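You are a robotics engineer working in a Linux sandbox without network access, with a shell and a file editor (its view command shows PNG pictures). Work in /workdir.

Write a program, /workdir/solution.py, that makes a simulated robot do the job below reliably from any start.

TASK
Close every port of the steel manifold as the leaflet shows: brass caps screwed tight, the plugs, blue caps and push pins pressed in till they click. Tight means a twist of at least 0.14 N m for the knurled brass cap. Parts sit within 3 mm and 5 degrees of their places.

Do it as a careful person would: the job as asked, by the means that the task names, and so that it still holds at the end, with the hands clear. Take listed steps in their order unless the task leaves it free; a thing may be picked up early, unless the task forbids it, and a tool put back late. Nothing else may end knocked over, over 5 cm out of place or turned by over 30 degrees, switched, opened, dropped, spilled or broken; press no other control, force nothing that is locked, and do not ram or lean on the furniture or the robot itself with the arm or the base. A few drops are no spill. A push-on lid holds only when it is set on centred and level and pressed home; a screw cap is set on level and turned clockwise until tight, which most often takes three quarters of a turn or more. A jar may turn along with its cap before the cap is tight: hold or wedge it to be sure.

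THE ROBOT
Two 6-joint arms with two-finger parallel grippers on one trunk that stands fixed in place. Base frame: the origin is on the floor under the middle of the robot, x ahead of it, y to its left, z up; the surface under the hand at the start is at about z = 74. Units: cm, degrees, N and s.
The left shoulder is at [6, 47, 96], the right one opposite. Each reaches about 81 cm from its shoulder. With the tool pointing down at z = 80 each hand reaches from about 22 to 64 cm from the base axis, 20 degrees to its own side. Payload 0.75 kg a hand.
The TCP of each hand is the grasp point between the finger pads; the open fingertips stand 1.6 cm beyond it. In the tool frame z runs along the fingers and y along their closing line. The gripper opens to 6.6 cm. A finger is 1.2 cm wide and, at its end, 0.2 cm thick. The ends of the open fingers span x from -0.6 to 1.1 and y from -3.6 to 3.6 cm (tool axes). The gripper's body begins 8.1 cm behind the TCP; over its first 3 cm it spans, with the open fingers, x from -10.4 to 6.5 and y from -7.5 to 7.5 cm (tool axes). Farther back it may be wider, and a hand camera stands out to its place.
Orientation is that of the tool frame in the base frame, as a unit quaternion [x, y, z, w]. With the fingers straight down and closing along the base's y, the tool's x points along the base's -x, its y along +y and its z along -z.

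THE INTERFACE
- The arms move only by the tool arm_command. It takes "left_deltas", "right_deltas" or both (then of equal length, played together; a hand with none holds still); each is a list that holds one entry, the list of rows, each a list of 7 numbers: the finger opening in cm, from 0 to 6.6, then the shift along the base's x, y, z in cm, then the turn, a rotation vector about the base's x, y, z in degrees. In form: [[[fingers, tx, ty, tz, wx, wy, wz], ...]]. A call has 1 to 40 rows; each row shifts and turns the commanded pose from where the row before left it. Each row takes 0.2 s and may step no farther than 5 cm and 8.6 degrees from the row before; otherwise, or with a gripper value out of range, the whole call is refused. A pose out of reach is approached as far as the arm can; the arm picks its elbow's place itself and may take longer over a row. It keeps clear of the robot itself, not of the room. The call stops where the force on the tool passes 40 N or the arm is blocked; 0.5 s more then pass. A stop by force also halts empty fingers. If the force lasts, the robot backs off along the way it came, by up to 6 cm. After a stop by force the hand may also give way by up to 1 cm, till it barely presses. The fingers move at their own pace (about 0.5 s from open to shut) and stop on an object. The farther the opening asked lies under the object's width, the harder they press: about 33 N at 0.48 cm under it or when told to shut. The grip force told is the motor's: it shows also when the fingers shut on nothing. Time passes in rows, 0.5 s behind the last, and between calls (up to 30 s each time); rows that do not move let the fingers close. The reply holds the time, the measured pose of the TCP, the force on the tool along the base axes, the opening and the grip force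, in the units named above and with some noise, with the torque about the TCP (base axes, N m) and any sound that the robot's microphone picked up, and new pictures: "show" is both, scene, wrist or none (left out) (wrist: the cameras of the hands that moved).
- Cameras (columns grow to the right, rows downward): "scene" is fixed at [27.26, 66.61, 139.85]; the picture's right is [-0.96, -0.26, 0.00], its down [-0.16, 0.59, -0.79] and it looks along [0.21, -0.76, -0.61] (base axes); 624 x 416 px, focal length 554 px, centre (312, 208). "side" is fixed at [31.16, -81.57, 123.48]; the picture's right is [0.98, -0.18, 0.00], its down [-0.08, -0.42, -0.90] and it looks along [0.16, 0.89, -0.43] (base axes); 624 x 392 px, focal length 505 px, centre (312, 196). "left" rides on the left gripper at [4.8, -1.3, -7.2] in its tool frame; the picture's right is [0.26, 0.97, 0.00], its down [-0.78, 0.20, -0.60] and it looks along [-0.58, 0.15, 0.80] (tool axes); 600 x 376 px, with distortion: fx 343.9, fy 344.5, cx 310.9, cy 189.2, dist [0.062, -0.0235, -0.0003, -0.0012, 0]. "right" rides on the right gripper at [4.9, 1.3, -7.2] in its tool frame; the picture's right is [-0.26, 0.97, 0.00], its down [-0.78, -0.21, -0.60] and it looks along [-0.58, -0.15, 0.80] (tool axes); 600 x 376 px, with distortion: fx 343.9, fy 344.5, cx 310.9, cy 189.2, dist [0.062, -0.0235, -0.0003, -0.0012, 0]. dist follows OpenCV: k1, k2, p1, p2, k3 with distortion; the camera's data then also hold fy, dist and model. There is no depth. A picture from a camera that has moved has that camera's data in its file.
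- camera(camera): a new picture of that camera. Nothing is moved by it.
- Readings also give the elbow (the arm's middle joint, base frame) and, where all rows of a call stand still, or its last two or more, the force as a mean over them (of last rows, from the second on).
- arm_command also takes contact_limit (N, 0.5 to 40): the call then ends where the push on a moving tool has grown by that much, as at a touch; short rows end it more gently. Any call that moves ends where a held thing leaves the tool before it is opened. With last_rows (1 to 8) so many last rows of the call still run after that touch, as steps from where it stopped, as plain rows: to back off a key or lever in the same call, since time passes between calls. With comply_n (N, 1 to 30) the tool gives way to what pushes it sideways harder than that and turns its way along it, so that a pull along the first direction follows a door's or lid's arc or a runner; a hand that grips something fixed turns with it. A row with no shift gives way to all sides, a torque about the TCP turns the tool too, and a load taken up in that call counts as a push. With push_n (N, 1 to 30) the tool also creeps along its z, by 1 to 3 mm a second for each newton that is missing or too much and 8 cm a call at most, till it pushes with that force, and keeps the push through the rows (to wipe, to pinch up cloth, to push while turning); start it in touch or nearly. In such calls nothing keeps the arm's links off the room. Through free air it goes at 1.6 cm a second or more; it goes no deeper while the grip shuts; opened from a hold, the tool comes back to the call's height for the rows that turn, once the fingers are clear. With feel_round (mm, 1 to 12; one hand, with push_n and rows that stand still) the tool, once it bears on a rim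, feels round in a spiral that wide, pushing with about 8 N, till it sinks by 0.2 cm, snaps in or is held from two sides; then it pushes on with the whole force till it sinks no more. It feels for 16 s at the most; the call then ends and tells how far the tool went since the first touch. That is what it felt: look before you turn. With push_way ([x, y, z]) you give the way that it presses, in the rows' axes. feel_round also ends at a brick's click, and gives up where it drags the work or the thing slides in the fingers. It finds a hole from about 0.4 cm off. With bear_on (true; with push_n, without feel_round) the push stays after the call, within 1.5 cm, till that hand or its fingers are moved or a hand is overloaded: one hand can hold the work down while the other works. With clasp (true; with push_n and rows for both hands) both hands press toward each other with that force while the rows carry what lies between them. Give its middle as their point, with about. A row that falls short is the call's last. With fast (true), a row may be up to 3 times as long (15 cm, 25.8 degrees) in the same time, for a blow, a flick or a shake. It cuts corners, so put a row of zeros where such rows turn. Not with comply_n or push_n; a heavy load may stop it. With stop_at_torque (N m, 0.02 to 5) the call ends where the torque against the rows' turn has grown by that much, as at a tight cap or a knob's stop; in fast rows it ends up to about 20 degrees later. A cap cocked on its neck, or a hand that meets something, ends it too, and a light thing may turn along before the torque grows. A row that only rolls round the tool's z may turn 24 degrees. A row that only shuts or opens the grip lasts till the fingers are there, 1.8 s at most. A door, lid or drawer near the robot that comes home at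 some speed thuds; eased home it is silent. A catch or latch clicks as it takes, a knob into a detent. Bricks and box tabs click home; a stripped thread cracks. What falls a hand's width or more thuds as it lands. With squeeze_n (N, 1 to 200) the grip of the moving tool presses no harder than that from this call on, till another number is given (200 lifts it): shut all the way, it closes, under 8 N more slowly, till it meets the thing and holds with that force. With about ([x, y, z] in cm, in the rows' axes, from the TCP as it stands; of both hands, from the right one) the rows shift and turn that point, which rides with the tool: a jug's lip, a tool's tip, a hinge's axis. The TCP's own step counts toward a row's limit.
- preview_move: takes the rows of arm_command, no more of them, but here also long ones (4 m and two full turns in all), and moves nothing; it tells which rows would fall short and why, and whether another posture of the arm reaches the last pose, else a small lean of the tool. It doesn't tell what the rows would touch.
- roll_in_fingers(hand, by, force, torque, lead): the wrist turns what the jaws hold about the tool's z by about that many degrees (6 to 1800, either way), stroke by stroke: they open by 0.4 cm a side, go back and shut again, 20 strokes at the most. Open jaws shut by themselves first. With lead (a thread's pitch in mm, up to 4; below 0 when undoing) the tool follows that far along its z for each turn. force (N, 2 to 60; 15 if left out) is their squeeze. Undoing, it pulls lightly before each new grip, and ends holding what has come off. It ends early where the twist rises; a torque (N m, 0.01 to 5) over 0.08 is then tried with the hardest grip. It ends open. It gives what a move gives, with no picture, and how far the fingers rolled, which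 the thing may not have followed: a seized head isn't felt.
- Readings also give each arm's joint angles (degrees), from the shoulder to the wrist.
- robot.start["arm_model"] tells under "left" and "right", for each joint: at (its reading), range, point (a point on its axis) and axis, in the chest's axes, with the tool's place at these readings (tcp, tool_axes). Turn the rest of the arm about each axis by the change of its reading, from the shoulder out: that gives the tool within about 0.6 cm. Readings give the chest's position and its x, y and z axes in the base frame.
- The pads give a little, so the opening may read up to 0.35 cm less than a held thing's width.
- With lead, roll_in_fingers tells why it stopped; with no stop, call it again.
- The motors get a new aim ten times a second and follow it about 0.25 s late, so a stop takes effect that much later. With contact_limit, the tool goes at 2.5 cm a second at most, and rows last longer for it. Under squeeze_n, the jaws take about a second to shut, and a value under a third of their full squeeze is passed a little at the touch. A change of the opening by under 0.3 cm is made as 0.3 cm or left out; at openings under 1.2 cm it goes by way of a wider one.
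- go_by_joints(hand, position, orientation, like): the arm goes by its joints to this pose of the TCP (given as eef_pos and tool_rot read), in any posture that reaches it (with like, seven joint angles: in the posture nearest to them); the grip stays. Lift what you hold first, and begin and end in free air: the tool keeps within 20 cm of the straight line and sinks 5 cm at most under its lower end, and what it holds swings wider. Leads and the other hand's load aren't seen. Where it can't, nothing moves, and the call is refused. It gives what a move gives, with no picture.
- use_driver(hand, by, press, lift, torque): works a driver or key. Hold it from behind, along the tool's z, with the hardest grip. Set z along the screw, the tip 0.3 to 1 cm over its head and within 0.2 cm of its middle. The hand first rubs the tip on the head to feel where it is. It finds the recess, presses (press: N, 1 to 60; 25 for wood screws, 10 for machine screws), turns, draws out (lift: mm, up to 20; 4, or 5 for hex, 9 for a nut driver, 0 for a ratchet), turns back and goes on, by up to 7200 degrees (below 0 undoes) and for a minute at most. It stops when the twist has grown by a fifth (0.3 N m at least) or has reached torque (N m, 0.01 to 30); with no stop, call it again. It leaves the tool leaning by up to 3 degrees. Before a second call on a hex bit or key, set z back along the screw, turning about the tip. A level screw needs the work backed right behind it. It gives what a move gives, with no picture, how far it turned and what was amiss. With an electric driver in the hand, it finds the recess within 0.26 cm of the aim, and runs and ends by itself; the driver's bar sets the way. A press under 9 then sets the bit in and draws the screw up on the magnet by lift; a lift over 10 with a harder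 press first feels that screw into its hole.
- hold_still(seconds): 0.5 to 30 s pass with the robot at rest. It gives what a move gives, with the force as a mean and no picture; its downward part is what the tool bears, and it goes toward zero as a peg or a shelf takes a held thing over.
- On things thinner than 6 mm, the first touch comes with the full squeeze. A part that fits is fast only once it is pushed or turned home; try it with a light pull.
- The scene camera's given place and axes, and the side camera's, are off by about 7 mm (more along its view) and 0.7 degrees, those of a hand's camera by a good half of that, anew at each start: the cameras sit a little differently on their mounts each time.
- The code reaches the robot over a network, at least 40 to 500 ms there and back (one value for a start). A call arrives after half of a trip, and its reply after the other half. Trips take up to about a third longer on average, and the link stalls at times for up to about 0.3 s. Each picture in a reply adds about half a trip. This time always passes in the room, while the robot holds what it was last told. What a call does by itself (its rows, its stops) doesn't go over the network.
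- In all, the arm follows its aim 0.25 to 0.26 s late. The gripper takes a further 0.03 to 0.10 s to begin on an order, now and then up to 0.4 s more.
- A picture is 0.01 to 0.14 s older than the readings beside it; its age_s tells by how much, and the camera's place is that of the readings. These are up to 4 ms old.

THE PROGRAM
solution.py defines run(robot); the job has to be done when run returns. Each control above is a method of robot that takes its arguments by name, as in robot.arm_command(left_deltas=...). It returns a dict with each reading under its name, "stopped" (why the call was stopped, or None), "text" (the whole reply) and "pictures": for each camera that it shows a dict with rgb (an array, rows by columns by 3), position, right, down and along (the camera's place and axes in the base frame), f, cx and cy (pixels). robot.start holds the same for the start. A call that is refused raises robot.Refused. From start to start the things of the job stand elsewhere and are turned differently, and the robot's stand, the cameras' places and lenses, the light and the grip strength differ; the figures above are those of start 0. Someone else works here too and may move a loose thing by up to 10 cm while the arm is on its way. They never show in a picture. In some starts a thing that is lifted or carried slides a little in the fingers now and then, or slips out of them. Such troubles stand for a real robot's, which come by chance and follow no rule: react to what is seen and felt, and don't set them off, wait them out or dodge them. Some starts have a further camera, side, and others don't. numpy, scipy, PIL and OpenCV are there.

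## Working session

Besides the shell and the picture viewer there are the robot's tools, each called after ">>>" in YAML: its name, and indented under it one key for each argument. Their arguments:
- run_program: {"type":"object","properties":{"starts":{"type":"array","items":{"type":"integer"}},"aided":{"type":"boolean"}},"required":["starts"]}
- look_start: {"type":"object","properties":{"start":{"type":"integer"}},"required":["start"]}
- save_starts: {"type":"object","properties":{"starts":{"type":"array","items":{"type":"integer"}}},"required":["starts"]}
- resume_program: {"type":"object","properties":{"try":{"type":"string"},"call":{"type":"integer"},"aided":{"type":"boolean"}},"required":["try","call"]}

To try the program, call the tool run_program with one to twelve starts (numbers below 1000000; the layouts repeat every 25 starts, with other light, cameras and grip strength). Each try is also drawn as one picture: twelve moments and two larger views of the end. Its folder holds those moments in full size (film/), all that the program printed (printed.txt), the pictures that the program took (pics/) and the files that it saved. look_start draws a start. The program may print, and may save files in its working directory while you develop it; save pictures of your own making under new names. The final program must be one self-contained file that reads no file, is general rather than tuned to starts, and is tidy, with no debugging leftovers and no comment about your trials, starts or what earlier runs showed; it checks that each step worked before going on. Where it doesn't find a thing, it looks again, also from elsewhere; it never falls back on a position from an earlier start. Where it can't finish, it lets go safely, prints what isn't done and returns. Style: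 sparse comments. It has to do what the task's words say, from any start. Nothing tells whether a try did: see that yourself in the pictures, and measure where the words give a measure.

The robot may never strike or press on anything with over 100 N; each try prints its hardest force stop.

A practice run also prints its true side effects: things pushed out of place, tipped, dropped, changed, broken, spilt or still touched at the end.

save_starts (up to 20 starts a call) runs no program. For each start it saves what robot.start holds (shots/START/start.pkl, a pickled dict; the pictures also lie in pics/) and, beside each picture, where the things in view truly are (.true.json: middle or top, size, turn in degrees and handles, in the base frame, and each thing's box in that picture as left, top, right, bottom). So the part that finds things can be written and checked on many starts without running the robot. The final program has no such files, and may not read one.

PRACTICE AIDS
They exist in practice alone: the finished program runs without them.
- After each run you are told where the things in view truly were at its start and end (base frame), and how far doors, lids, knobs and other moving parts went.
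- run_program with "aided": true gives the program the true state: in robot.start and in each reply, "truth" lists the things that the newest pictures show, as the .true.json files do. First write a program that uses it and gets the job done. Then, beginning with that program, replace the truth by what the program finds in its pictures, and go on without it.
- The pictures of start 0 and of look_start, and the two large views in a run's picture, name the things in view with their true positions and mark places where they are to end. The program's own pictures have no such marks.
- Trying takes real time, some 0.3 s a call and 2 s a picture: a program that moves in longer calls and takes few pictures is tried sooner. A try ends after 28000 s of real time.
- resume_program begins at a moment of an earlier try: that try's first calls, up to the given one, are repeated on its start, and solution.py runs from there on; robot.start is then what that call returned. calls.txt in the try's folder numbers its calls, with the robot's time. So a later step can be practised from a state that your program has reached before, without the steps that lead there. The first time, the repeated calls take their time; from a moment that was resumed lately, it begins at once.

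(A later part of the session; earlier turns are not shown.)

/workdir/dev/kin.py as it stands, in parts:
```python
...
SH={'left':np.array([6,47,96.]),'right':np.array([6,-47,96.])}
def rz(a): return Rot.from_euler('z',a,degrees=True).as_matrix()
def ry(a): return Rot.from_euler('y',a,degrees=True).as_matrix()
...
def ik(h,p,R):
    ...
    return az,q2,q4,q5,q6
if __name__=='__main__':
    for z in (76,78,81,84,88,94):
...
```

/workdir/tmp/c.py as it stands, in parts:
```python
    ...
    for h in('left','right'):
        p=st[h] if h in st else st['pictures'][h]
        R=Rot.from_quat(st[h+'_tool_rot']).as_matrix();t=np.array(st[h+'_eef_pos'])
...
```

```bash
cd /workdir; head -46 runs/004_start0/printed.txt; cat > tmp/lg.py <<'E'
import pickle,cv2,numpy as np,sys,glob
def load(n):
    d=glob.glob(f'/workdir/runs/{int(n):03d}_*')[0]
    return pickle.load(open(d+'/log.pkl','rb'))
def sheet(ims,cols,out,scale=1):
    h=max(i.shape[0] for i in ims);w=max(i.shape[1] for i in ims)
    rows=(len(ims)+cols-1)//cols
    S=np.zeros((rows*h,cols*w,3),np.uint8)
    for k,i in enumerate(ims):
        S[k//cols*h:k//cols*h+i.shape[0],k%cols*w:k%cols*w+i.shape[1]]=i
    if scale!=1:S=cv2.resize(S,None,fx=scale,fy=scale,interpolation=cv2.INTER_AREA if scale<1 else cv2.INTER_CUBIC)
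    cv2.imwrite(out,S)
def pic(L,i,cam=None,rot=True):
    P=L[i-1][3]['pictures']; cam=cam or [c for c in P if c in('left','right')][0]
    im=np.ascontiguousarray(P[cam]['rgb'][:,:,::-1])
    if rot and cam in('left','right'): im=np.ascontiguousarray(im[::-1,::-1])
    cv2.putText(im,f'{i} {L[i-1][1]}',(4,16),0,.55,(0,0,255),2); return im
if __name__=='__main__':
    st,L=load(sys.argv[1])
    ims=[]
    for a in sys.argv[4:]:
        i,*c=a.split(':'); ims.append(pic(L,int(i),*c))
    sheet(ims,int(sys.argv[2]),'/workdir/tmp/a.png',float(sys.argv[3]))
E
python3 tmp/lg.py 4 3 1 3 12 14 15 17 18 20 23 25
```

```text
1  r [ 30 -30  98] err [0.09 0.23 0.4 ] [ 0.5  0.8 -0.1] F [6.1, 5.1, 2.2] w 6.61 
2  l [42 10 96] err [-0.43  0.15 -0.33] [-0.1  1.2  0.1] F [-9.2, 9.0, -2.1] w 6.61 
3  l [45  8 90] err [-0.5   0.18 -0.31] [-0.1  1.2 -0.2] F [-10.1, 10.8, -0.7] w 6.61 
4  l [45  8 90] err [-0.44  0.21 -0.37] [-0.2  1.2 -0. ] F [-9.4, 9.0, -0.9] w 4.99 
5  l [45  8 90] err [-0.41  0.24 -0.37] [-0.2  1.2 -0. ] F [-9.1, 8.2, -1.3] w 4.0 
6  l [45  8 90] err [-0.35  0.22 -0.3 ] [-0.1  1.3 -0.2] F [-10.6, 10.3, -1.2] w 2.99 
7  l [45  8 90] err [-0.24  0.16 -0.32] [-0.2  1.  -0.2] F [-3.3, 3.5, 1.0] w 2.0 
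8  l [45  8 90] err [-0.33  0.23 -0.25] [-0.   1.1 -0.2] F [-9.7, 10.5, -1.6] w 1.3 
9  l [45  8 90] err [-0.29  0.14 -0.25] [-0.3  1.1 -0. ] F [-4.6, 5.2, 0.8] w 0.0 
10  l [45  8 90] err [-0.2   0.16 -0.27] [-0.2  1.  -0. ] F [0.4, 0.1, 1.8] w 6.58 
11  l [48  4 92] err [-0.27  0.59 -1.7 ] [1.  2.1 0.1] F [-1.8, 2.2, -4.0] w 6.58 
12  l [50  2 88] err [-0.23  0.54 -0.62] [0.1 1.  0.2] F [-11.5, 14.0, -0.6] w 6.58 
13  l [52  2 90] err [-0.43  0.21 -2.  ] [ 0.6  1.9 -0.1] F [13.7, -13.5, -1.7] w 6.58 
14  l [54.  10.  84.5] err [-0.54  0.35 -0.44] [-0.1  1.1 -0.1] F [-12.7, 10.0, -0.1] w 6.58 
15  l [52.5  4.  84. ] err [-0.49  0.5  -1.94] [ 0.6  2.1 -0.1] F [12.0, -10.6, -3.0] w 6.58 
16  l [52.5  4.  84. ] err [-0.34  0.58 -0.57] [ 0.2  0.7 -0.5] F [-9.1, 11.0, 1.2] w 6.58 
17  l [56  4 86] err [-0.56  0.34 -2.04] [ 0.3  2.1 -0.4] F [12.5, -10.9, -3.4] w 6.58 
18  l [58.7  6.  84.5] err [-0.57  0.3  -0.71] [ 0.2  1.2 -0.5] F [-10.9, 8.7, 1.3] w 6.58 
19  l [58.7  1.  85. ] err [-0.49  0.5  -0.85] [ 0.5  1.4 -0.4] F [-9.5, 9.1, 3.1] w 6.58 
20  l [58.7  1.  83. ] err [-0.32  0.45 -0.61] [ 0.2  1.1 -0.3] F [-7.0, 6.4, 3.1] w 6.58 
21  l [58.7  1.  83. ] err [-0.36  0.56 -0.78] [ 0.2  0.7 -0.7] F [-9.2, 10.6, 3.1] w 6.58 
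22  l [52.5  1.  83. ] err [-0.31  0.59 -2.03] [ 1.   1.3 -0.3] F [8.7, -9.9, -5.6] w 6.58 
23  l [46  1 80] err [-0.4   0.11 -0.08] [-0.1 -0.2 -1. ] F [-2.0, 3.3, 2.8] w 6.58 
24  l [52.5 10.  85. ] err [-0.69  0.88 -1.89] [0.6 2.3 0.1] F [-1.3, 1.0, -4.2] w 6.58 
25  l [58.7 10.  83. ] err [-0.64  0.4  -0.64] [-0.2  1.1 -0.6] F [-12.1, 7.8, 1.3] w 6.58 
26  l [58.6 10.  83. ] err [-0.53  0.39 -0.63] [-0.2  1.1 -0.6] F [-9.4, 5.7, 1.3] w 6.58 
27  l [58.5 10.  83. ] err [-0.42  0.39 -0.64] [-0.2  1.1 -0.5] F [-3.7, 2.6, 0.5] w 6.58 
28  l [58.4 10.  83. ] err [-0.31  0.38 -0.64] [-0.3  1.  -0.4] F [1.8, -0.5, 2.1] w 6.58 
29  l [58.3 10.  83. ] err [-0.33  0.43 -0.89] [-0.2  1.2 -0.4] F [6.7, -3.9, 0.6] w 6.58 
30  l [58.2 10.  83. ] err [-0.3   0.48 -1.03] [-0.1  1.2 -0.2] F [7.7, -6.1, -0.2] w 6.58 
31  l [58.1 10.  83. ] err [-0.39  0.6  -1.39] [-0.   1.5 -0.2] F [7.1, -4.7, -0.8] w 6.58 
32  l [58.1 10.1 83. ] err [-0.42  0.51 -1.43] [-0.   1.5 -0.2] F [9.7, -5.5, -1.1] w 6.58 
33  l [58.1 10.2 83. ] err [-0.47  0.43 -1.5 ] [ 0.1  1.6 -0.3] F [11.3, -7.4, -2.1] w 6.58 
34  l [58.1 10.3 83. ] err [-0.6   0.41 -1.7 ] [ 0.2  1.7 -0.3] F [11.6, -8.3, -3.6] w 6.58 
35  l [58.1 10.4 83. ] err [-0.64  0.34 -1.81] [ 0.3  1.8 -0.4] F [12.4, -8.9, -2.0] w 6.58 
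36  l [45 12 96] err [-0.06  0.18 -1.17] [ 0.1  1.2 -0.4] F [10.5, -8.2, 0.6] w 6.58 
37  l [30 30 98] err [-0.2  -0.07  0.08] [-0.6  0.5 -0.3] F [6.0, -4.9, 0.3] w 6.58 
38  r [ 42 -10  96] err [ 0.14 -0.3  -0.1 ] [ 0.2  1.3 -0.6] F [-6.0, -6.7, -2.1] w 6.61 
39  r [45 -8 90] err [-0.46 -0.07 -0.15] [0.1 1.3 0.3] F [-11.0, -10.6, -1.1] w 6.61 
40  r [45 -8 90] err [-0.37 -0.02 -0.16] [0.3 1.  0.3] F [-6.8, -6.4, -0.2] w 4.99 
41  r [45 -8 90] err [-0.38 -0.03 -0.22] [0.1 1.3 0.3] F [-10.5, -10.9, -1.0] w 4.0 
42  r [45 -8 90] err [-0.26  0.03 -0.23] [0.4 1.  0.3] F [-2.3, -2.0, 0.5] w 2.99 
43  r [45 -8 90] err [-0.33 -0.04 -0.19] [0.1 1.3 0.3] F [-11.3, -10.7, -2.0] w 2.0 
44  r [45 -8 90] err [-0.23  0.03 -0.21] [0.4 1.  0.3] F [-0.1, 0.7, 0.6] w 1.3 
45  r [45 -8 90] err [-0.27 -0.04 -0.15] [0.1 1.2 0.3] F [-11.3, -10.9, -1.8] w 0.0 
46  r [45 -8 90] err [-0.31 -0.09 -0.14] [-0.1  1.3  0.2] F [-1.3, -2.0, 0.3] w 6.61 
```

View /workdir/tmp/a.png

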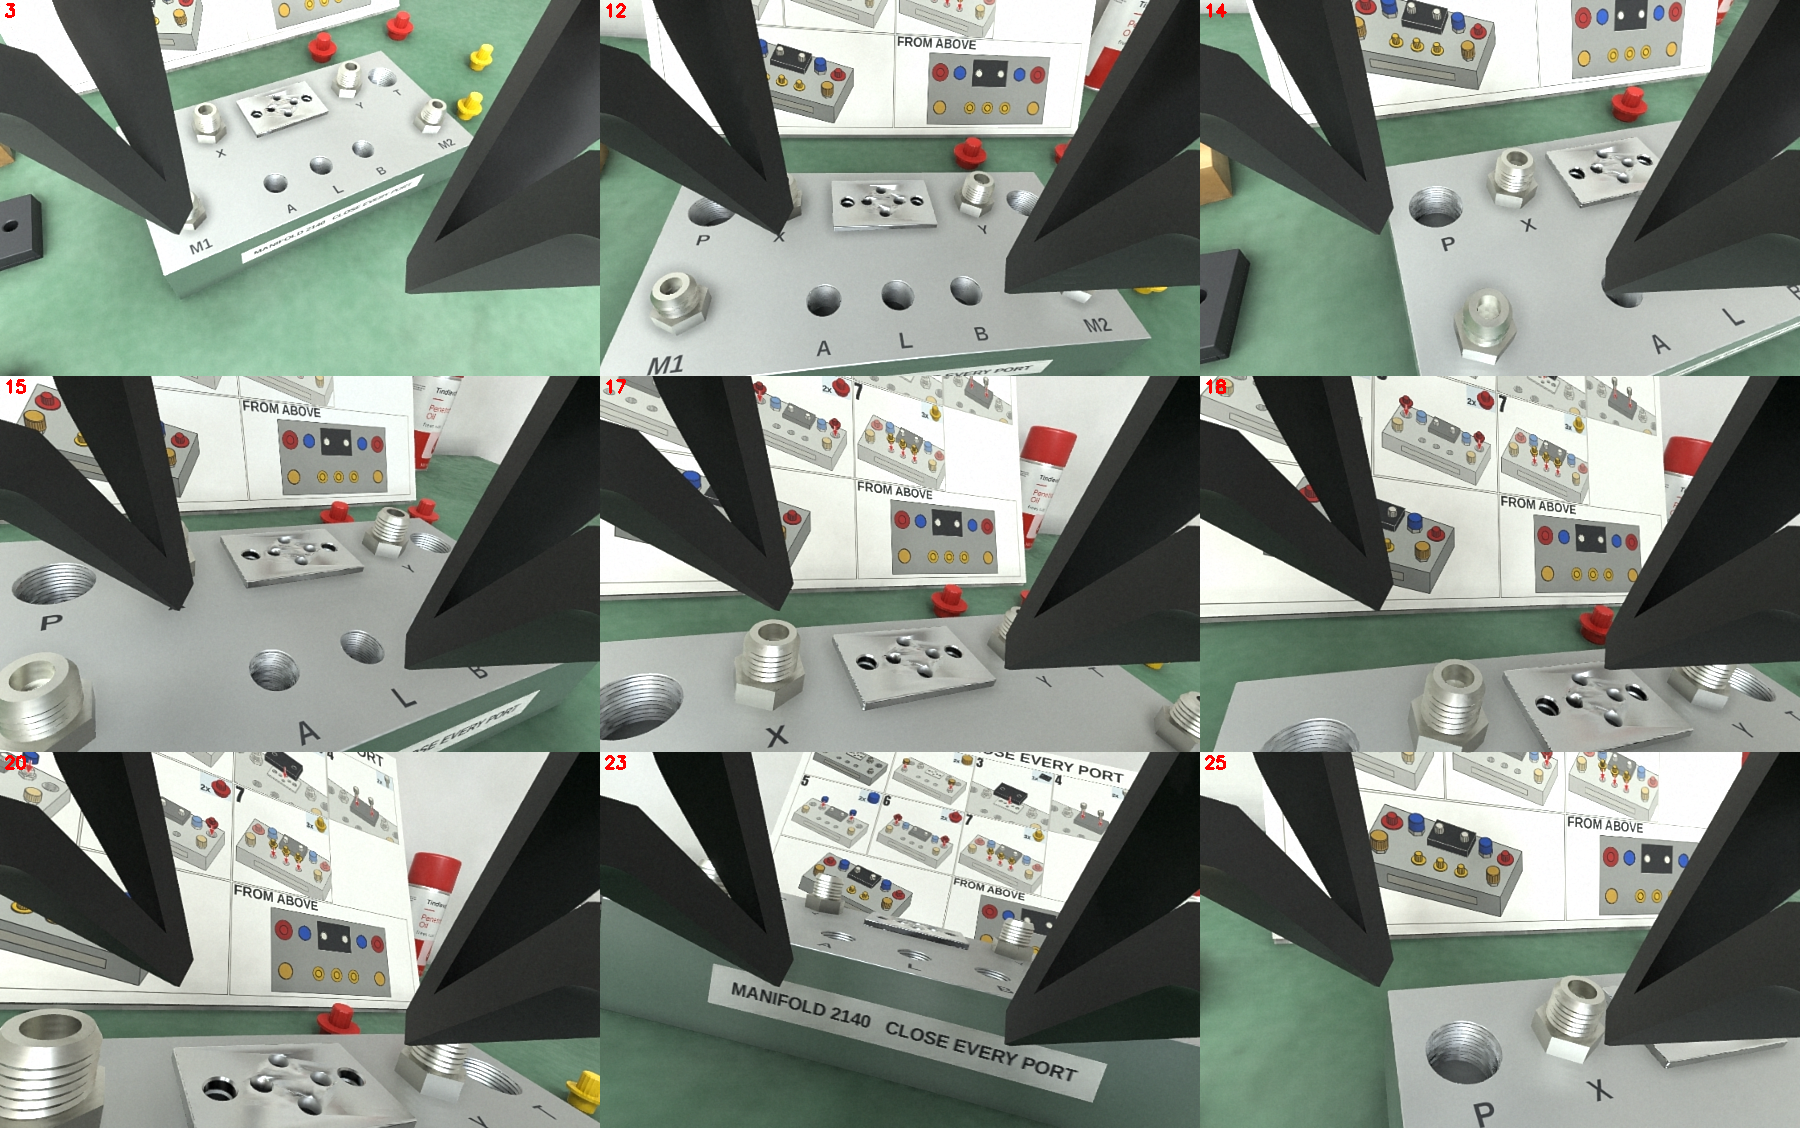

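```bash
cd /workdir; cat > dev/cam.py <<'E'
import numpy as np,cv2
from scipy.spatial.transform import Rotation as Rot
class Cam:
    def __init__(s,p):
        s.rgb=p['rgb']; s.K=np.array([[p['f'],0,p['cx']],[0,p.get('fy',p['f']),p['cy']],[0,0,1.]])
        s.dist=np.array(p.get('dist',np.zeros(5)),float)
        R=np.array([p['right'],p['down'],p['along']]).T; u,_,v=np.linalg.svd(R); s.R=u@v; s.t=np.array(p['position'],float)
        s.R0,s.t0=s.R.copy(),s.t.copy()
    def proj(s,P,R=None,t=None):
        R=s.R if R is None else R; t=s.t if t is None else t
        c=(np.asarray(P,float)-t)@R; x=c[...,0]/c[...,2];y=c[...,1]/c[...,2]
        k1,k2,p1,p2,k3=s.dist; r=np.minimum(x*x+y*y,2.0); g=1+r*(k1+r*(k2+r*k3))
        return np.stack([(x*g+2*p1*x*y+p2*(r+2*x*x))*s.K[0,0]+s.K[0,2],(y*g+p1*(r+2*y*y)+2*p2*x*y)*s.K[1,1]+s.K[1,2]],-1)-PIX
    def ray(s,uv):
        n=cv2.undistortPoints((np.asarray(uv,float)+PIX).reshape(-1,1,2),s.K,s.dist).reshape(-1,2)
        return np.c_[n,np.ones(len(n))]@s.R.T
    def plane(s,uv,z):
        d=s.ray(uv); return s.t+d*((z-s.t[2])/d[:,2])[:,None]
PIX=0.0
E
cat > tmp/o.py <<'E'
import sys;sys.path[:0]=['/workdir/dev','/workdir/tmp']
from cam import *;from lg import *
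st,L=load(4)
ims=[]
for i in (3,12,39,48):
    P=L[i-1][3]['pictures'];c=Cam(list(P.values())[0])
    x,y=np.meshgrid(np.arange(66,46,-.04),np.arange(18,-16,-.04),indexing='ij')
    uv=c.proj(np.stack([x,y,0*x+78.5],-1)).astype('float32')
    ims.append(cv2.remap(c.rgb[:,:,::-1],uv[...,0],uv[...,1],cv2.INTER_CUBIC))
sheet(ims,2,'tmp/a.png')
E
python3 tmp/o.py
```

```text
(no output)
```

View /workdir/tmp/a.png

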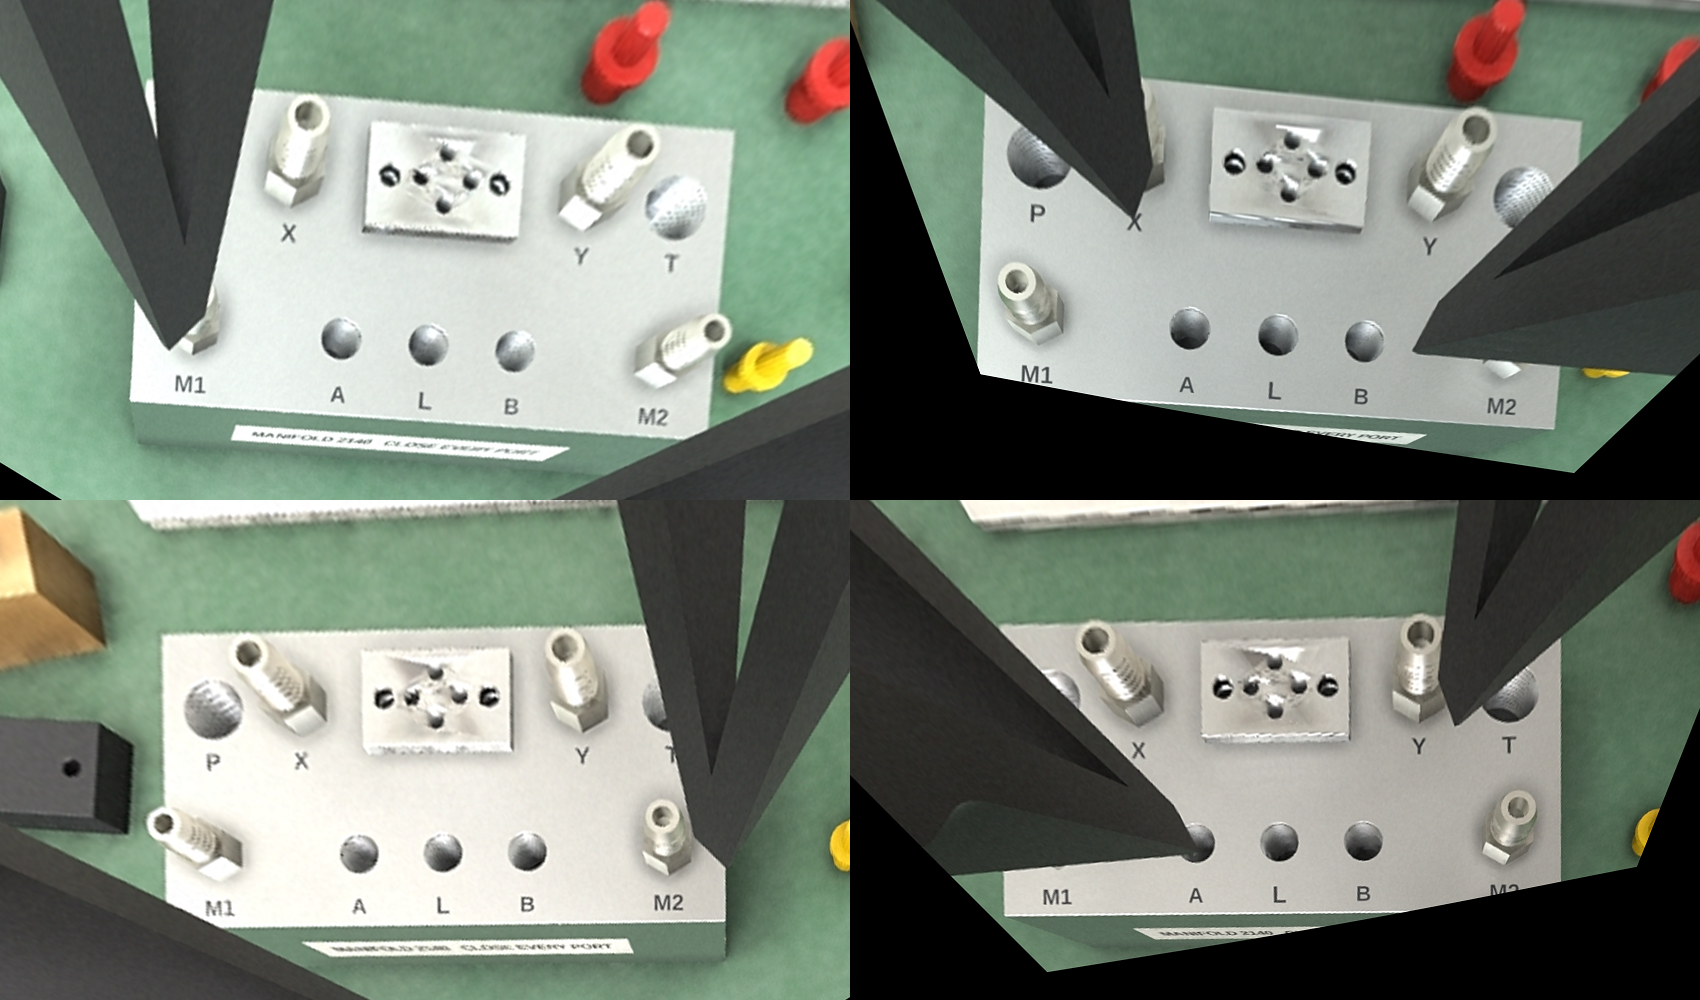

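```bash
cd /workdir; cat > dev/kin2.py <<'E'
from kin import *
def rx(a): return Rot.from_euler('x',a,degrees=True).as_matrix()
def ik6(h,p,R):
    az,q2,q4,q5,q6=ik(h,p,R)
    F=rz(az)@ry(-(90-q2-q4))@rx(q5)@ry(q6)
    G=F.T@R   # tool z along x
    q7=np.degrees(np.arctan2(G[2,1],G[1,1]))
    return np.array([az,q2,q4,q5,q6,q7])
E
cat > tmp/j.py <<'E'
import sys;sys.path[:0]=['/workdir/dev','/workdir/tmp']
from kin2 import *;from lg import *
np.set_printoptions(precision=2,suppress=True,linewidth=200,sign=' ')
st,L=load(4)
prev=None
for i,(n,tag,kw,r,cmd) in enumerate(L[:36],1):
    h='left' if 'left_deltas' in kw else 'right'
    if h!='left': continue
    qc=ik6(h,*cmd[h]); qm=np.array(r[h+'_joint angles'])[[0,1,3,4,5,6]]; qm[0]*=-1
    if prev is None: prev=qc
    print(i,qm,'dcmd',qc-prev,'err',qm-qc); prev=qc
E
python3 tmp/j.py; tail -3 runs/004_start0/calls.txt; ls -l --time-style=full-iso runs/004_start0/pics | sed -n '2p;$p'; ls -l --time-style=full-iso runs/004_start0/ | tail -5
```

```text
2 [-45.6  33.6  60.4   0.9  86.8  -0.1] dcmd [ 0.  0.  0.  0.  0.  0.] err [ 0.18 -0.29  1.21  0.9  -0.12 -0.1 ]
3 [-44.9  44.1  53.1   0.9  83.5  -0.5] dcmd [ 0.78 10.79 -7.79  0.   -3.   -0.  ] err [ 0.1  -0.57  1.7   0.9  -0.43 -0.5 ]
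4 [-44.8  44.2  53.    1.   83.5  -0.5] dcmd [ 0.  0.  0.  0.  0.  0.] err [ 0.2  -0.47  1.6   1.   -0.43 -0.5 ]
5 [-44.8  44.2  52.9   1.   83.6  -0.5] dcmd [ 0.  0.  0.  0.  0.  0.] err [ 0.2  -0.47  1.5   1.   -0.33 -0.5 ]
6 [-44.8  44.4  52.5   0.9  83.9  -0.5] dcmd [ 0.  0.  0.  0.  0.  0.] err [ 0.2  -0.27  1.1   0.9  -0.03 -0.5 ]
7 [-44.8  44.4  52.5   0.8  83.6  -0.5] dcmd [ 0.  0.  0.  0.  0.  0.] err [ 0.2  -0.27  1.1   0.8  -0.33 -0.5 ]
8 [-44.8  44.5  52.3   0.8  84.1  -0.5] dcmd [ 0.  0.  0.  0.  0.  0.] err [ 0.2  -0.17  0.9   0.8   0.17 -0.5 ]
9 [-44.8  44.5  52.2   1.   83.9  -0.5] dcmd [ 0.  0.  0.  0.  0.  0.] err [ 0.2  -0.17  0.8   1.   -0.03 -0.5 ]
10 [-44.8  44.5  52.3   0.8  83.8  -0.5] dcmd [ 0.  0.  0.  0.  0.  0.] err [ 0.2  -0.17  0.9   0.8  -0.13 -0.5 ]
11 [-45.2  44.5  52.1   1.   70.6  -0.5] dcmd [ -0.67  -0.98  -0.73  -0.   -13.29   0.  ] err [ 0.47  0.81  1.43  1.   -0.04 -0.5 ]
12 [-46.9  54.4  39.1  -4.9  73.3  22.3] dcmd [ -1.71  11.92 -14.87   5.71   4.05 -22.58] err [  0.49  -1.21   3.3  -10.61  -1.39  44.88]
13 [-44.2  48.7  50.9   1.1  57.3  -0.4] dcmd [  3.02  -8.08  13.86  -5.71 -16.88  22.58] err [ 0.17  1.17  1.24  1.1  -0.5  -0.4 ]
14 [-37.4  52.3  49.    1.   69.6  -0.6] dcmd [ 6.74  5.59 -3.07 -0.   12.47  0.  ] err [ 0.23 -0.83  2.41  1.   -0.68 -0.6 ]
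15 [-42.4  49.6  60.9   1.5  46.4  -1.1] dcmd [ -5.13  -4.71  13.15   0.   -23.44  -0.  ] err [ 0.36  1.18  1.16  1.5  -0.44 -1.1 ]
16 [-46.7  50.7  56.2 -16.3  53.6  40.9] dcmd [ -4.31   3.25  -6.29  16.9    8.17 -41.62] err [  0.37  -0.97   2.75 -33.2   -1.4   82.52]
17 [-40.4  48.4  62.7   2.2  35.7  -1.8] dcmd [  6.37  -4.4    7.97 -16.9  -18.7   41.62] err [ 0.3   1.12  1.28  2.2  -0.6  -1.8 ]
18 [-37.7  50.1  60.1   1.7  35.9  -1.8] dcmd [ 2.81  3.15 -3.06  0.   -0.09 -0.  ] err [ 0.18 -0.33  1.74  1.7  -0.32 -1.8 ]
19 [-40.8  52.7  58.4   2.4  25.2  -2.3] dcmd [ -3.23   2.75  -1.88  -0.   -10.87   0.  ] err [ 0.32 -0.47  1.92  2.4  -0.15 -2.3 ]
20 [-40.8  54.7  58.3   2.3  23.1  -2.3] dcmd [ 0.    1.87  0.37 -0.   -2.24  0.  ] err [ 0.32 -0.34  1.45  2.3  -0.01 -2.3 ]
21 [-45.6  56.8  54.6 -32.8  31.1  46.5] dcmd [ -4.87   2.73  -5.47  33.02   9.96 -46.72] err [  0.39  -0.97   3.22 -65.82  -1.97  93.22]
22 [-49.6  48.9  72.7 -44.7  24.4  60.2] dcmd [ -4.   -10.07  20.19  11.77  -7.68 -13.64] err [  0.38   1.21   1.13 -89.49  -0.99 120.56]
23 [-59.4  47.8  78.5 -61.3  37.9  94.8] dcmd [ -9.27   0.86   5.02  14.89  13.65 -33.04] err [  -0.15   -0.75    1.91 -120.98   -1.14  188.2 ]
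24 [-37.9  40.1  76.9   1.7  40.2  -1.5] dcmd [ 20.74  -9.19  -1.72 -59.68   1.72  93.4 ] err [ 0.61  0.74  2.03  1.7  -0.57 -1.5 ]
25 [-34.8  50.9  58.    1.5  46.8  -1.5] dcmd [  3.44  12.46 -19.71   0.     7.26   0.  ] err [ 0.27 -0.92  2.84  1.5  -1.22 -1.5 ]
26 [-34.8  50.9  57.9   1.5  46.8  -1.5] dcmd [-0.05 -0.21  0.41 -0.   -0.2   0.  ] err [ 0.32 -0.71  2.33  1.5  -1.02 -1.5 ]
27 [-34.8  51.   57.9   1.5  46.8  -1.5] dcmd [-0.05 -0.21  0.41  0.   -0.2  -0.  ] err [ 0.37 -0.4   1.93  1.5  -0.83 -1.5 ]
28 [-34.8  51.   57.9   1.5  46.8  -1.5] dcmd [-0.05 -0.21  0.4  -0.   -0.2   0.  ] err [ 0.43 -0.2   1.52  1.5  -0.63 -1.5 ]
29 [-34.8  51.   58.4   1.5  46.5  -1.5] dcmd [-0.05 -0.2   0.4  -0.   -0.19 -0.  ] err [ 0.48  0.01  1.63  1.5  -0.73 -1.5 ]
30 [-34.8  51.   58.7   1.5  46.3  -1.5] dcmd [-0.05 -0.2   0.4   0.   -0.19 -0.  ] err [ 0.53  0.21  1.53  1.5  -0.74 -1.5 ]
31 [-34.8  51.   59.3   1.5  46.   -1.4] dcmd [-0.05 -0.2   0.39  0.   -0.19  0.  ] err [ 0.58  0.41  1.74  1.5  -0.85 -1.4 ]
32 [-34.8  50.9  59.4   1.5  46.   -1.4] dcmd [ 0.07 -0.14  0.28  0.   -0.13 -0.  ] err [ 0.51  0.46  1.56  1.5  -0.72 -1.4 ]
33 [-34.8  50.9  59.6   1.5  46.   -1.3] dcmd [ 0.07 -0.14  0.27 -0.   -0.13  0.  ] err [ 0.43  0.6   1.49  1.5  -0.58 -1.3 ]
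34 [-34.8  50.9  60.    1.5  45.6  -1.3] dcmd [ 0.07 -0.14  0.27 -0.   -0.13  0.  ] err [ 0.36  0.74  1.62  1.5  -0.85 -1.3 ]
35 [-34.8  50.8  60.3   1.5  45.5  -1.3] dcmd [ 0.07 -0.14  0.27  0.   -0.13  0.  ] err [ 0.29  0.78  1.64  1.5  -0.82 -1.3 ]
36 [-41.5  28.4  71.2   0.9  71.4  -0.9] dcmd [ -6.82 -22.32  11.53   0.    25.79  -0.  ] err [ 0.41  0.69  1.02  0.9  -0.71 -0.9 ]
70 139.6 s arm_command
71 141.1 s arm_command
72 144.1 s arm_command
-rw-r--r-- 1 agent agent    274 1970-01-01 00:00:00.000000000 +0000 000_left.json
-rw-r--r-- 1 agent agent 339623 1970-01-01 00:00:00.000000000 +0000 092_right.png
-rw-r--r-- 1 agent agent  1572965 1970-01-01 00:00:00.000000000 +0000 film.png
-rw-r--r-- 1 agent agent 52174677 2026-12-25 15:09:15.107085880 +0000 log.pkl
drwxr-xr-x 2 agent agent     4096 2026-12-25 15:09:15.033768507 +0000 pics
-rw-r--r-- 1 agent agent     6383 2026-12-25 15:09:15.043085877 +0000 printed.txt
-rw-r--r-- 1 agent agent     3586 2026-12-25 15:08:30.908137806 +0000 solution.py
```

```bash
cd /workdir; cat > dev/kin2.py <<'E'
from kin import *
def rx(a): return Rot.from_euler('x',a,degrees=True).as_matrix()
def ik6(h,p,R):
    az,q2,q4,q5,q6=ik(h,p,R)
    q5=q5
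    F=rz(az)@ry(-(90-q2-q4))@rx(q5)@ry(q6)
    G=F.T@R
    q7=np.degrees(np.arctan2(G[2,1],G[1,1]))
    return np.array([az,q2,q4,q5,q6,q7])
T0=np.array([[0,0,1.],[0,1,0],[-1,0,0]])
def fk(h,q):
    A=rz(q[0]);U=A@ry(q[1]+11.23-90);e=SH[h]+30.58*U[:,0]
    F=A@ry(q[1]+q[2]-90);w=e+30*F[:,0];W=F@rx(q[3]);H=W@ry(q[4]);p=w+19.97*H[:,0];R=H@rx(q[5])@T0
    ax=[A[:,2],A[:,1],A[:,1],F[:,0],W[:,1],H[:,0]];pt=[SH[h],SH[h],e,w,w,w]
    J=np.array([np.r_[np.cross(a,p-o),a] for a,o in zip(ax,pt)]).T
    return p,R,J,e,w
E
cat > tmp/j.py <<'E'
import sys;sys.path[:0]=['/workdir/dev','/workdir/tmp']
from kin2 import *;from lg import *
from scipy.optimize import least_squares
np.set_printoptions(precision=2,suppress=True,linewidth=200,sign=' ')
st,L=load(4)
for h in SH:
  D=[]
  for i,(n,tag,kw,r,cmd) in enumerate(L,1):
    if h+'_deltas' not in kw: continue
    p=np.array(r[h+'_eef_pos']);R=Rot.from_quat(r[h+'_tool_rot']).as_matrix()
    q=ik6(h,p,R); pp,RR,J,e,w=fk(h,q)
    if i in(21,57):print(q,r[h+'_joint angles'],pp-p,np.abs(RR-R).max())
    tau=J.T@np.r_[np.array(r[h+'_mean force'])/100,r[h+'_torque']]
    D.append((i,q,cmd[h],tau,e,w,p))
  def res(x,pr=0):
    out=[]
    for i,q,c,tau,e,w,p in D:
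        qc=ik6(h,c[0]+x[:3],c[1]@Rot.from_rotvec(x[3:6],degrees=True).as_matrix())
        rr=lambda a:np.hypot(*(a-SH[h])[:2])
        sag=np.array([0,x[12]*rr(e)/30+x[13]*rr(w)/60+x[14]*(rr(p)-rr(w))/20,x[15]*(rr(w)-rr(e))/30+x[16]*(rr(p)-rr(w))/20,0,x[17]*(rr(p)-rr(w))/20,0])
        out.append(q-qc-sag-tau*x[6:12])
        if pr: print(i,'e-sag',q-qc-sag,'tau',tau,'res',out[-1])
    return np.ravel(out)
  s=least_squares(res,np.zeros(18),loss='soft_l1',f_scale=.1);print(s.x,np.std(s.fun.reshape(-1,6),0)); 
  if h=='left':res(s.x,1)
E
python3 tmp/j.py
```

```text
[-45.6   56.85  54.44  32.82  31.18 -46.47] [45.6, 56.8, 0.0, 54.6, -32.8, 31.1, 46.5] [ 0.  0.  0.] 3.885780586188048e-16
[-0.12  0.02  0.52  0.92 -0.56  0.03  0.26 -0.17  0.09  0.39  0.03  1.78 -0.61  1.45  0.13  0.44  0.46 -0.04] [ 0.13  0.62  0.32  0.19  0.26  0.26]
2 e-sag [-0.14 -0.36  0.43 -0.01 -0.02 -0.26] tau [-0.22  1.28  3.54 -0.04  2.59 -0.1 ] res [-0.09 -0.14  0.09  0.01 -0.1  -0.08]
3 e-sag [-0.16 -0.38  0.36 -0.    0.06 -0.  ] tau [-0.21  1.42  3.7  -0.09  2.93 -0.  ] res [-0.11 -0.13  0.01  0.03 -0.02 -0.  ]
4 e-sag [-0.06 -0.34  0.4  -0.11 -0.06 -0.04] tau [-0.36  1.35  3.6   0.    2.79  0.03] res [ 0.04 -0.11  0.06 -0.11 -0.15 -0.09]
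5 e-sag [-0.01 -0.34  0.4  -0.11 -0.06  0.01] tau [-0.35  0.81  2.3  -0.14  1.8  -0.06] res [ 0.08 -0.2   0.18 -0.05 -0.12  0.11]
6 e-sag [-0.01 -0.06 -0.25 -0.04  0.46  0.15] tau [-0.13  1.    2.91 -0.01  2.3  -0.04] res [ 0.03  0.12 -0.53 -0.04  0.39  0.22]
7 e-sag [-0.02 -0.02 -0.28  0.09  0.14  0.13] tau [ 0.02 -0.01  0.99  0.01  0.93 -0.03] res [-0.02 -0.03 -0.38  0.09  0.11  0.18]
8 e-sag [-0.04 -0.11 -0.24  0.11  0.45  0.1 ] tau [-0.18  1.45  3.54 -0.03  2.68 -0.01] res [ 0.01  0.13 -0.58  0.12  0.37  0.12]
9 e-sag [-0.01 -0.05 -0.37 -0.06  0.31 -0.01] tau [-0.13  0.4   1.8  -0.    1.57 -0.09] res [ 0.02  0.02 -0.54 -0.06  0.26  0.16]
10 e-sag [ 0.01  0.04 -0.49  0.09  0.28  0.  ] tau [-0.02 -0.31  0.27 -0.03  0.49 -0.  ] res [ 0.02 -0.01 -0.52  0.1   0.27  0.01]
11 e-sag [ 0.26  0.87  0.11  0.08  0.39 -0.12] tau [ 0.34  2.21  1.46  0.1   0.4  -0.06] res [ 0.17  1.25 -0.03  0.04  0.38 -0.02]
12 e-sag [ 0.25 -0.36  0.41  0.01  0.12 -0.22] tau [ 0.37  2.14  4.1  -0.08  3.53  0.04] res [ 0.15  0.01  0.02  0.04  0.02 -0.29]
13 e-sag [-0.11  1.23 -0.37  0.15  0.07 -0.52] tau [-0.17 -0.31 -3.6  -0.09 -3.15 -0.08] res [-0.07  1.17 -0.03  0.19  0.16 -0.37]
14 e-sag [-0.06 -0.59  0.72  0.2  -0.14 -0.13] tau [ 0.08  1.94  4.09  0.03  3.08  0.02] res [-0.08 -0.25  0.34  0.19 -0.23 -0.16]
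15 e-sag [ 0.12  1.31 -0.49 -0.08  0.26 -0.21] tau [ 0.27  0.19 -3.19 -0.1  -2.52 -0.12] res [ 0.04  1.34 -0.19 -0.04  0.34  0.  ]
16 e-sag [ 0.24 -0.4   0.35 -0.16  0.07  0.43] tau [ 0.93  0.98  3.5  -0.06  2.64  0.09] res [-0.   -0.23  0.02 -0.14 -0.01  0.28]
17 e-sag [ 0.04  1.16 -0.28 -0.4   0.   -0.01] tau [ 0.    0.51 -2.76 -0.06 -2.05 -0.05] res [ 0.04  1.25 -0.02 -0.38  0.06  0.08]
18 e-sag [-0.1  -0.27  0.02  0.3   0.35 -0.29] tau [ 0.16  0.4   2.94  0.01  2.04 -0.  ] res [-0.14 -0.2  -0.25  0.3   0.29 -0.28]
19 e-sag [ 0.03 -0.37  0.1   0.61  0.6  -0.71] tau [-0.04  0.31  2.77  0.05  1.87  0.07] res [ 0.04 -0.32 -0.16  0.59  0.55 -0.83]
20 e-sag [ 0.09 -0.28 -0.36  0.66  0.59 -0.77] tau [ 0.34 -0.38  1.6   0.13  1.2   0.06] res [ 0.01 -0.34 -0.51  0.61  0.55 -0.89]
21 e-sag [ 0.22 -0.49  0.52 -0.09 -0.28  0.17] tau [ 1.21 -0.24  2.29 -0.06  1.81  0.05] res [-0.09 -0.53  0.3  -0.07 -0.34  0.08]
22 e-sag [ 0.14  1.5  -0.82 -0.05  0.33 -0.07] tau [-0.61  1.22 -2.04  0.19 -1.34  0.04] res [ 0.3   1.71 -0.63 -0.13  0.37 -0.13]
23 e-sag [-0.19 -0.35 -0.22  0.26 -0.07 -0.15] tau [-0.04 -1.59 -1.46  0.37 -0.36 -0.  ] res [-0.18 -0.63 -0.08  0.12 -0.06 -0.14]
24 e-sag [ 0.34  0.79  0.74 -0.12 -0.14 -0.06] tau [-0.3   2.62  1.59 -0.06  0.34 -0.01] res [ 0.42  1.24  0.59 -0.1  -0.14 -0.04]
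25 e-sag [ 0.04 -0.67  0.99 -0.12 -0.47  0.32] tau [ 0.15  0.82  3.11  0.09  2.21 -0.01] res [ 0.   -0.53  0.7  -0.16 -0.53  0.33]
26 e-sag [ 0.09 -0.44  0.52 -0.12 -0.23  0.31] tau [-0.03  0.47  2.5   0.04  1.85 -0.  ] res [ 0.1  -0.35  0.29 -0.13 -0.29  0.31]
27 e-sag [ 0.15 -0.2   0.09 -0.11 -0.03  0.31] tau [-0.11  0.04  1.04  0.03  0.85  0.06] res [ 0.17 -0.19 -0.01 -0.13 -0.06  0.2 ]
28 e-sag [ 0.18 -0.04 -0.2  -0.06 -0.02  0.26] tau [ 0.18 -1.04 -0.89  0.11 -0.3   0.08] res [ 0.14 -0.22 -0.12 -0.1  -0.01  0.12]
29 e-sag [ 0.23  0.21 -0.22 -0.15 -0.02  0.31] tau [ 0.29 -1.36 -2.41  0.13 -1.44  0.09] res [ 0.15 -0.03  0.   -0.2   0.03  0.14]
30 e-sag [ 0.23  0.35 -0.22  0.07 -0.11 -0.  ] tau [ 0.25 -1.18 -2.36  0.1  -1.46  0.08] res [ 0.17  0.15 -0.    0.03 -0.07 -0.14]
31 e-sag [ 0.31  0.53  0.07 -0.09 -0.26  0.12] tau [ 0.4  -0.65 -2.44  0.06 -1.7   0.04] res [ 0.2   0.42  0.3  -0.11 -0.21  0.05]
32 e-sag [ 0.23  0.64 -0.04 -0.09 -0.25  0.1 ] tau [ 0.32 -0.56 -2.78  0.08 -1.98  0.06] res [ 0.14  0.54  0.22 -0.12 -0.19 -0.  ]
33 e-sag [ 0.11  0.81 -0.29  0.06 -0.01 -0.06] tau [-0.14 -0.61 -3.02 -0.03 -2.16  0.03] res [ 0.15  0.71 -0.01  0.07  0.05 -0.11]
34 e-sag [ 0.04  0.84  0.04  0.   -0.26 -0.02] tau [ 0.09 -0.17 -2.89  0.02 -2.16 -0.01] res [ 0.02  0.81  0.31 -0.   -0.2  -0.01]
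35 e-sag [-0.06  1.05 -0.17  0.12 -0.12 -0.11] tau [-0.12 -0.3  -3.2  -0.04 -2.36 -0.02] res [-0.03  1.    0.13  0.14 -0.05 -0.08]
36 e-sag [ 0.12  0.7   0.08  0.16 -0.54  0.3 ] tau [ 0.07 -0.39 -3.35 -0.01 -2.63  0.07] res [ 0.1   0.64  0.4   0.17 -0.46  0.17]
37 e-sag [-0.3  -0.03 -0.23  0.11 -0.14 -0.09] tau [-0.09 -0.04 -2.07 -0.03 -1.4   0.01] res [-0.28 -0.04 -0.03  0.12 -0.1  -0.11]
[ 46.55  61.19  45.68 -28.94  34.72  41.78] [46.5, 61.2, 0.0, 45.6, -28.8, 34.8, 41.5] [-0. -0. -0.] 2.7755575615628914e-16
[-0.13 -0.06  0.98 -1.03 -0.51 -0.01  0.38  0.    0.08  0.61  0.02  0.39 -2.24  3.47  1.76 -0.27 -0.46  0.36] [ 0.17  0.51  0.3   0.22  0.28  0.25]
```

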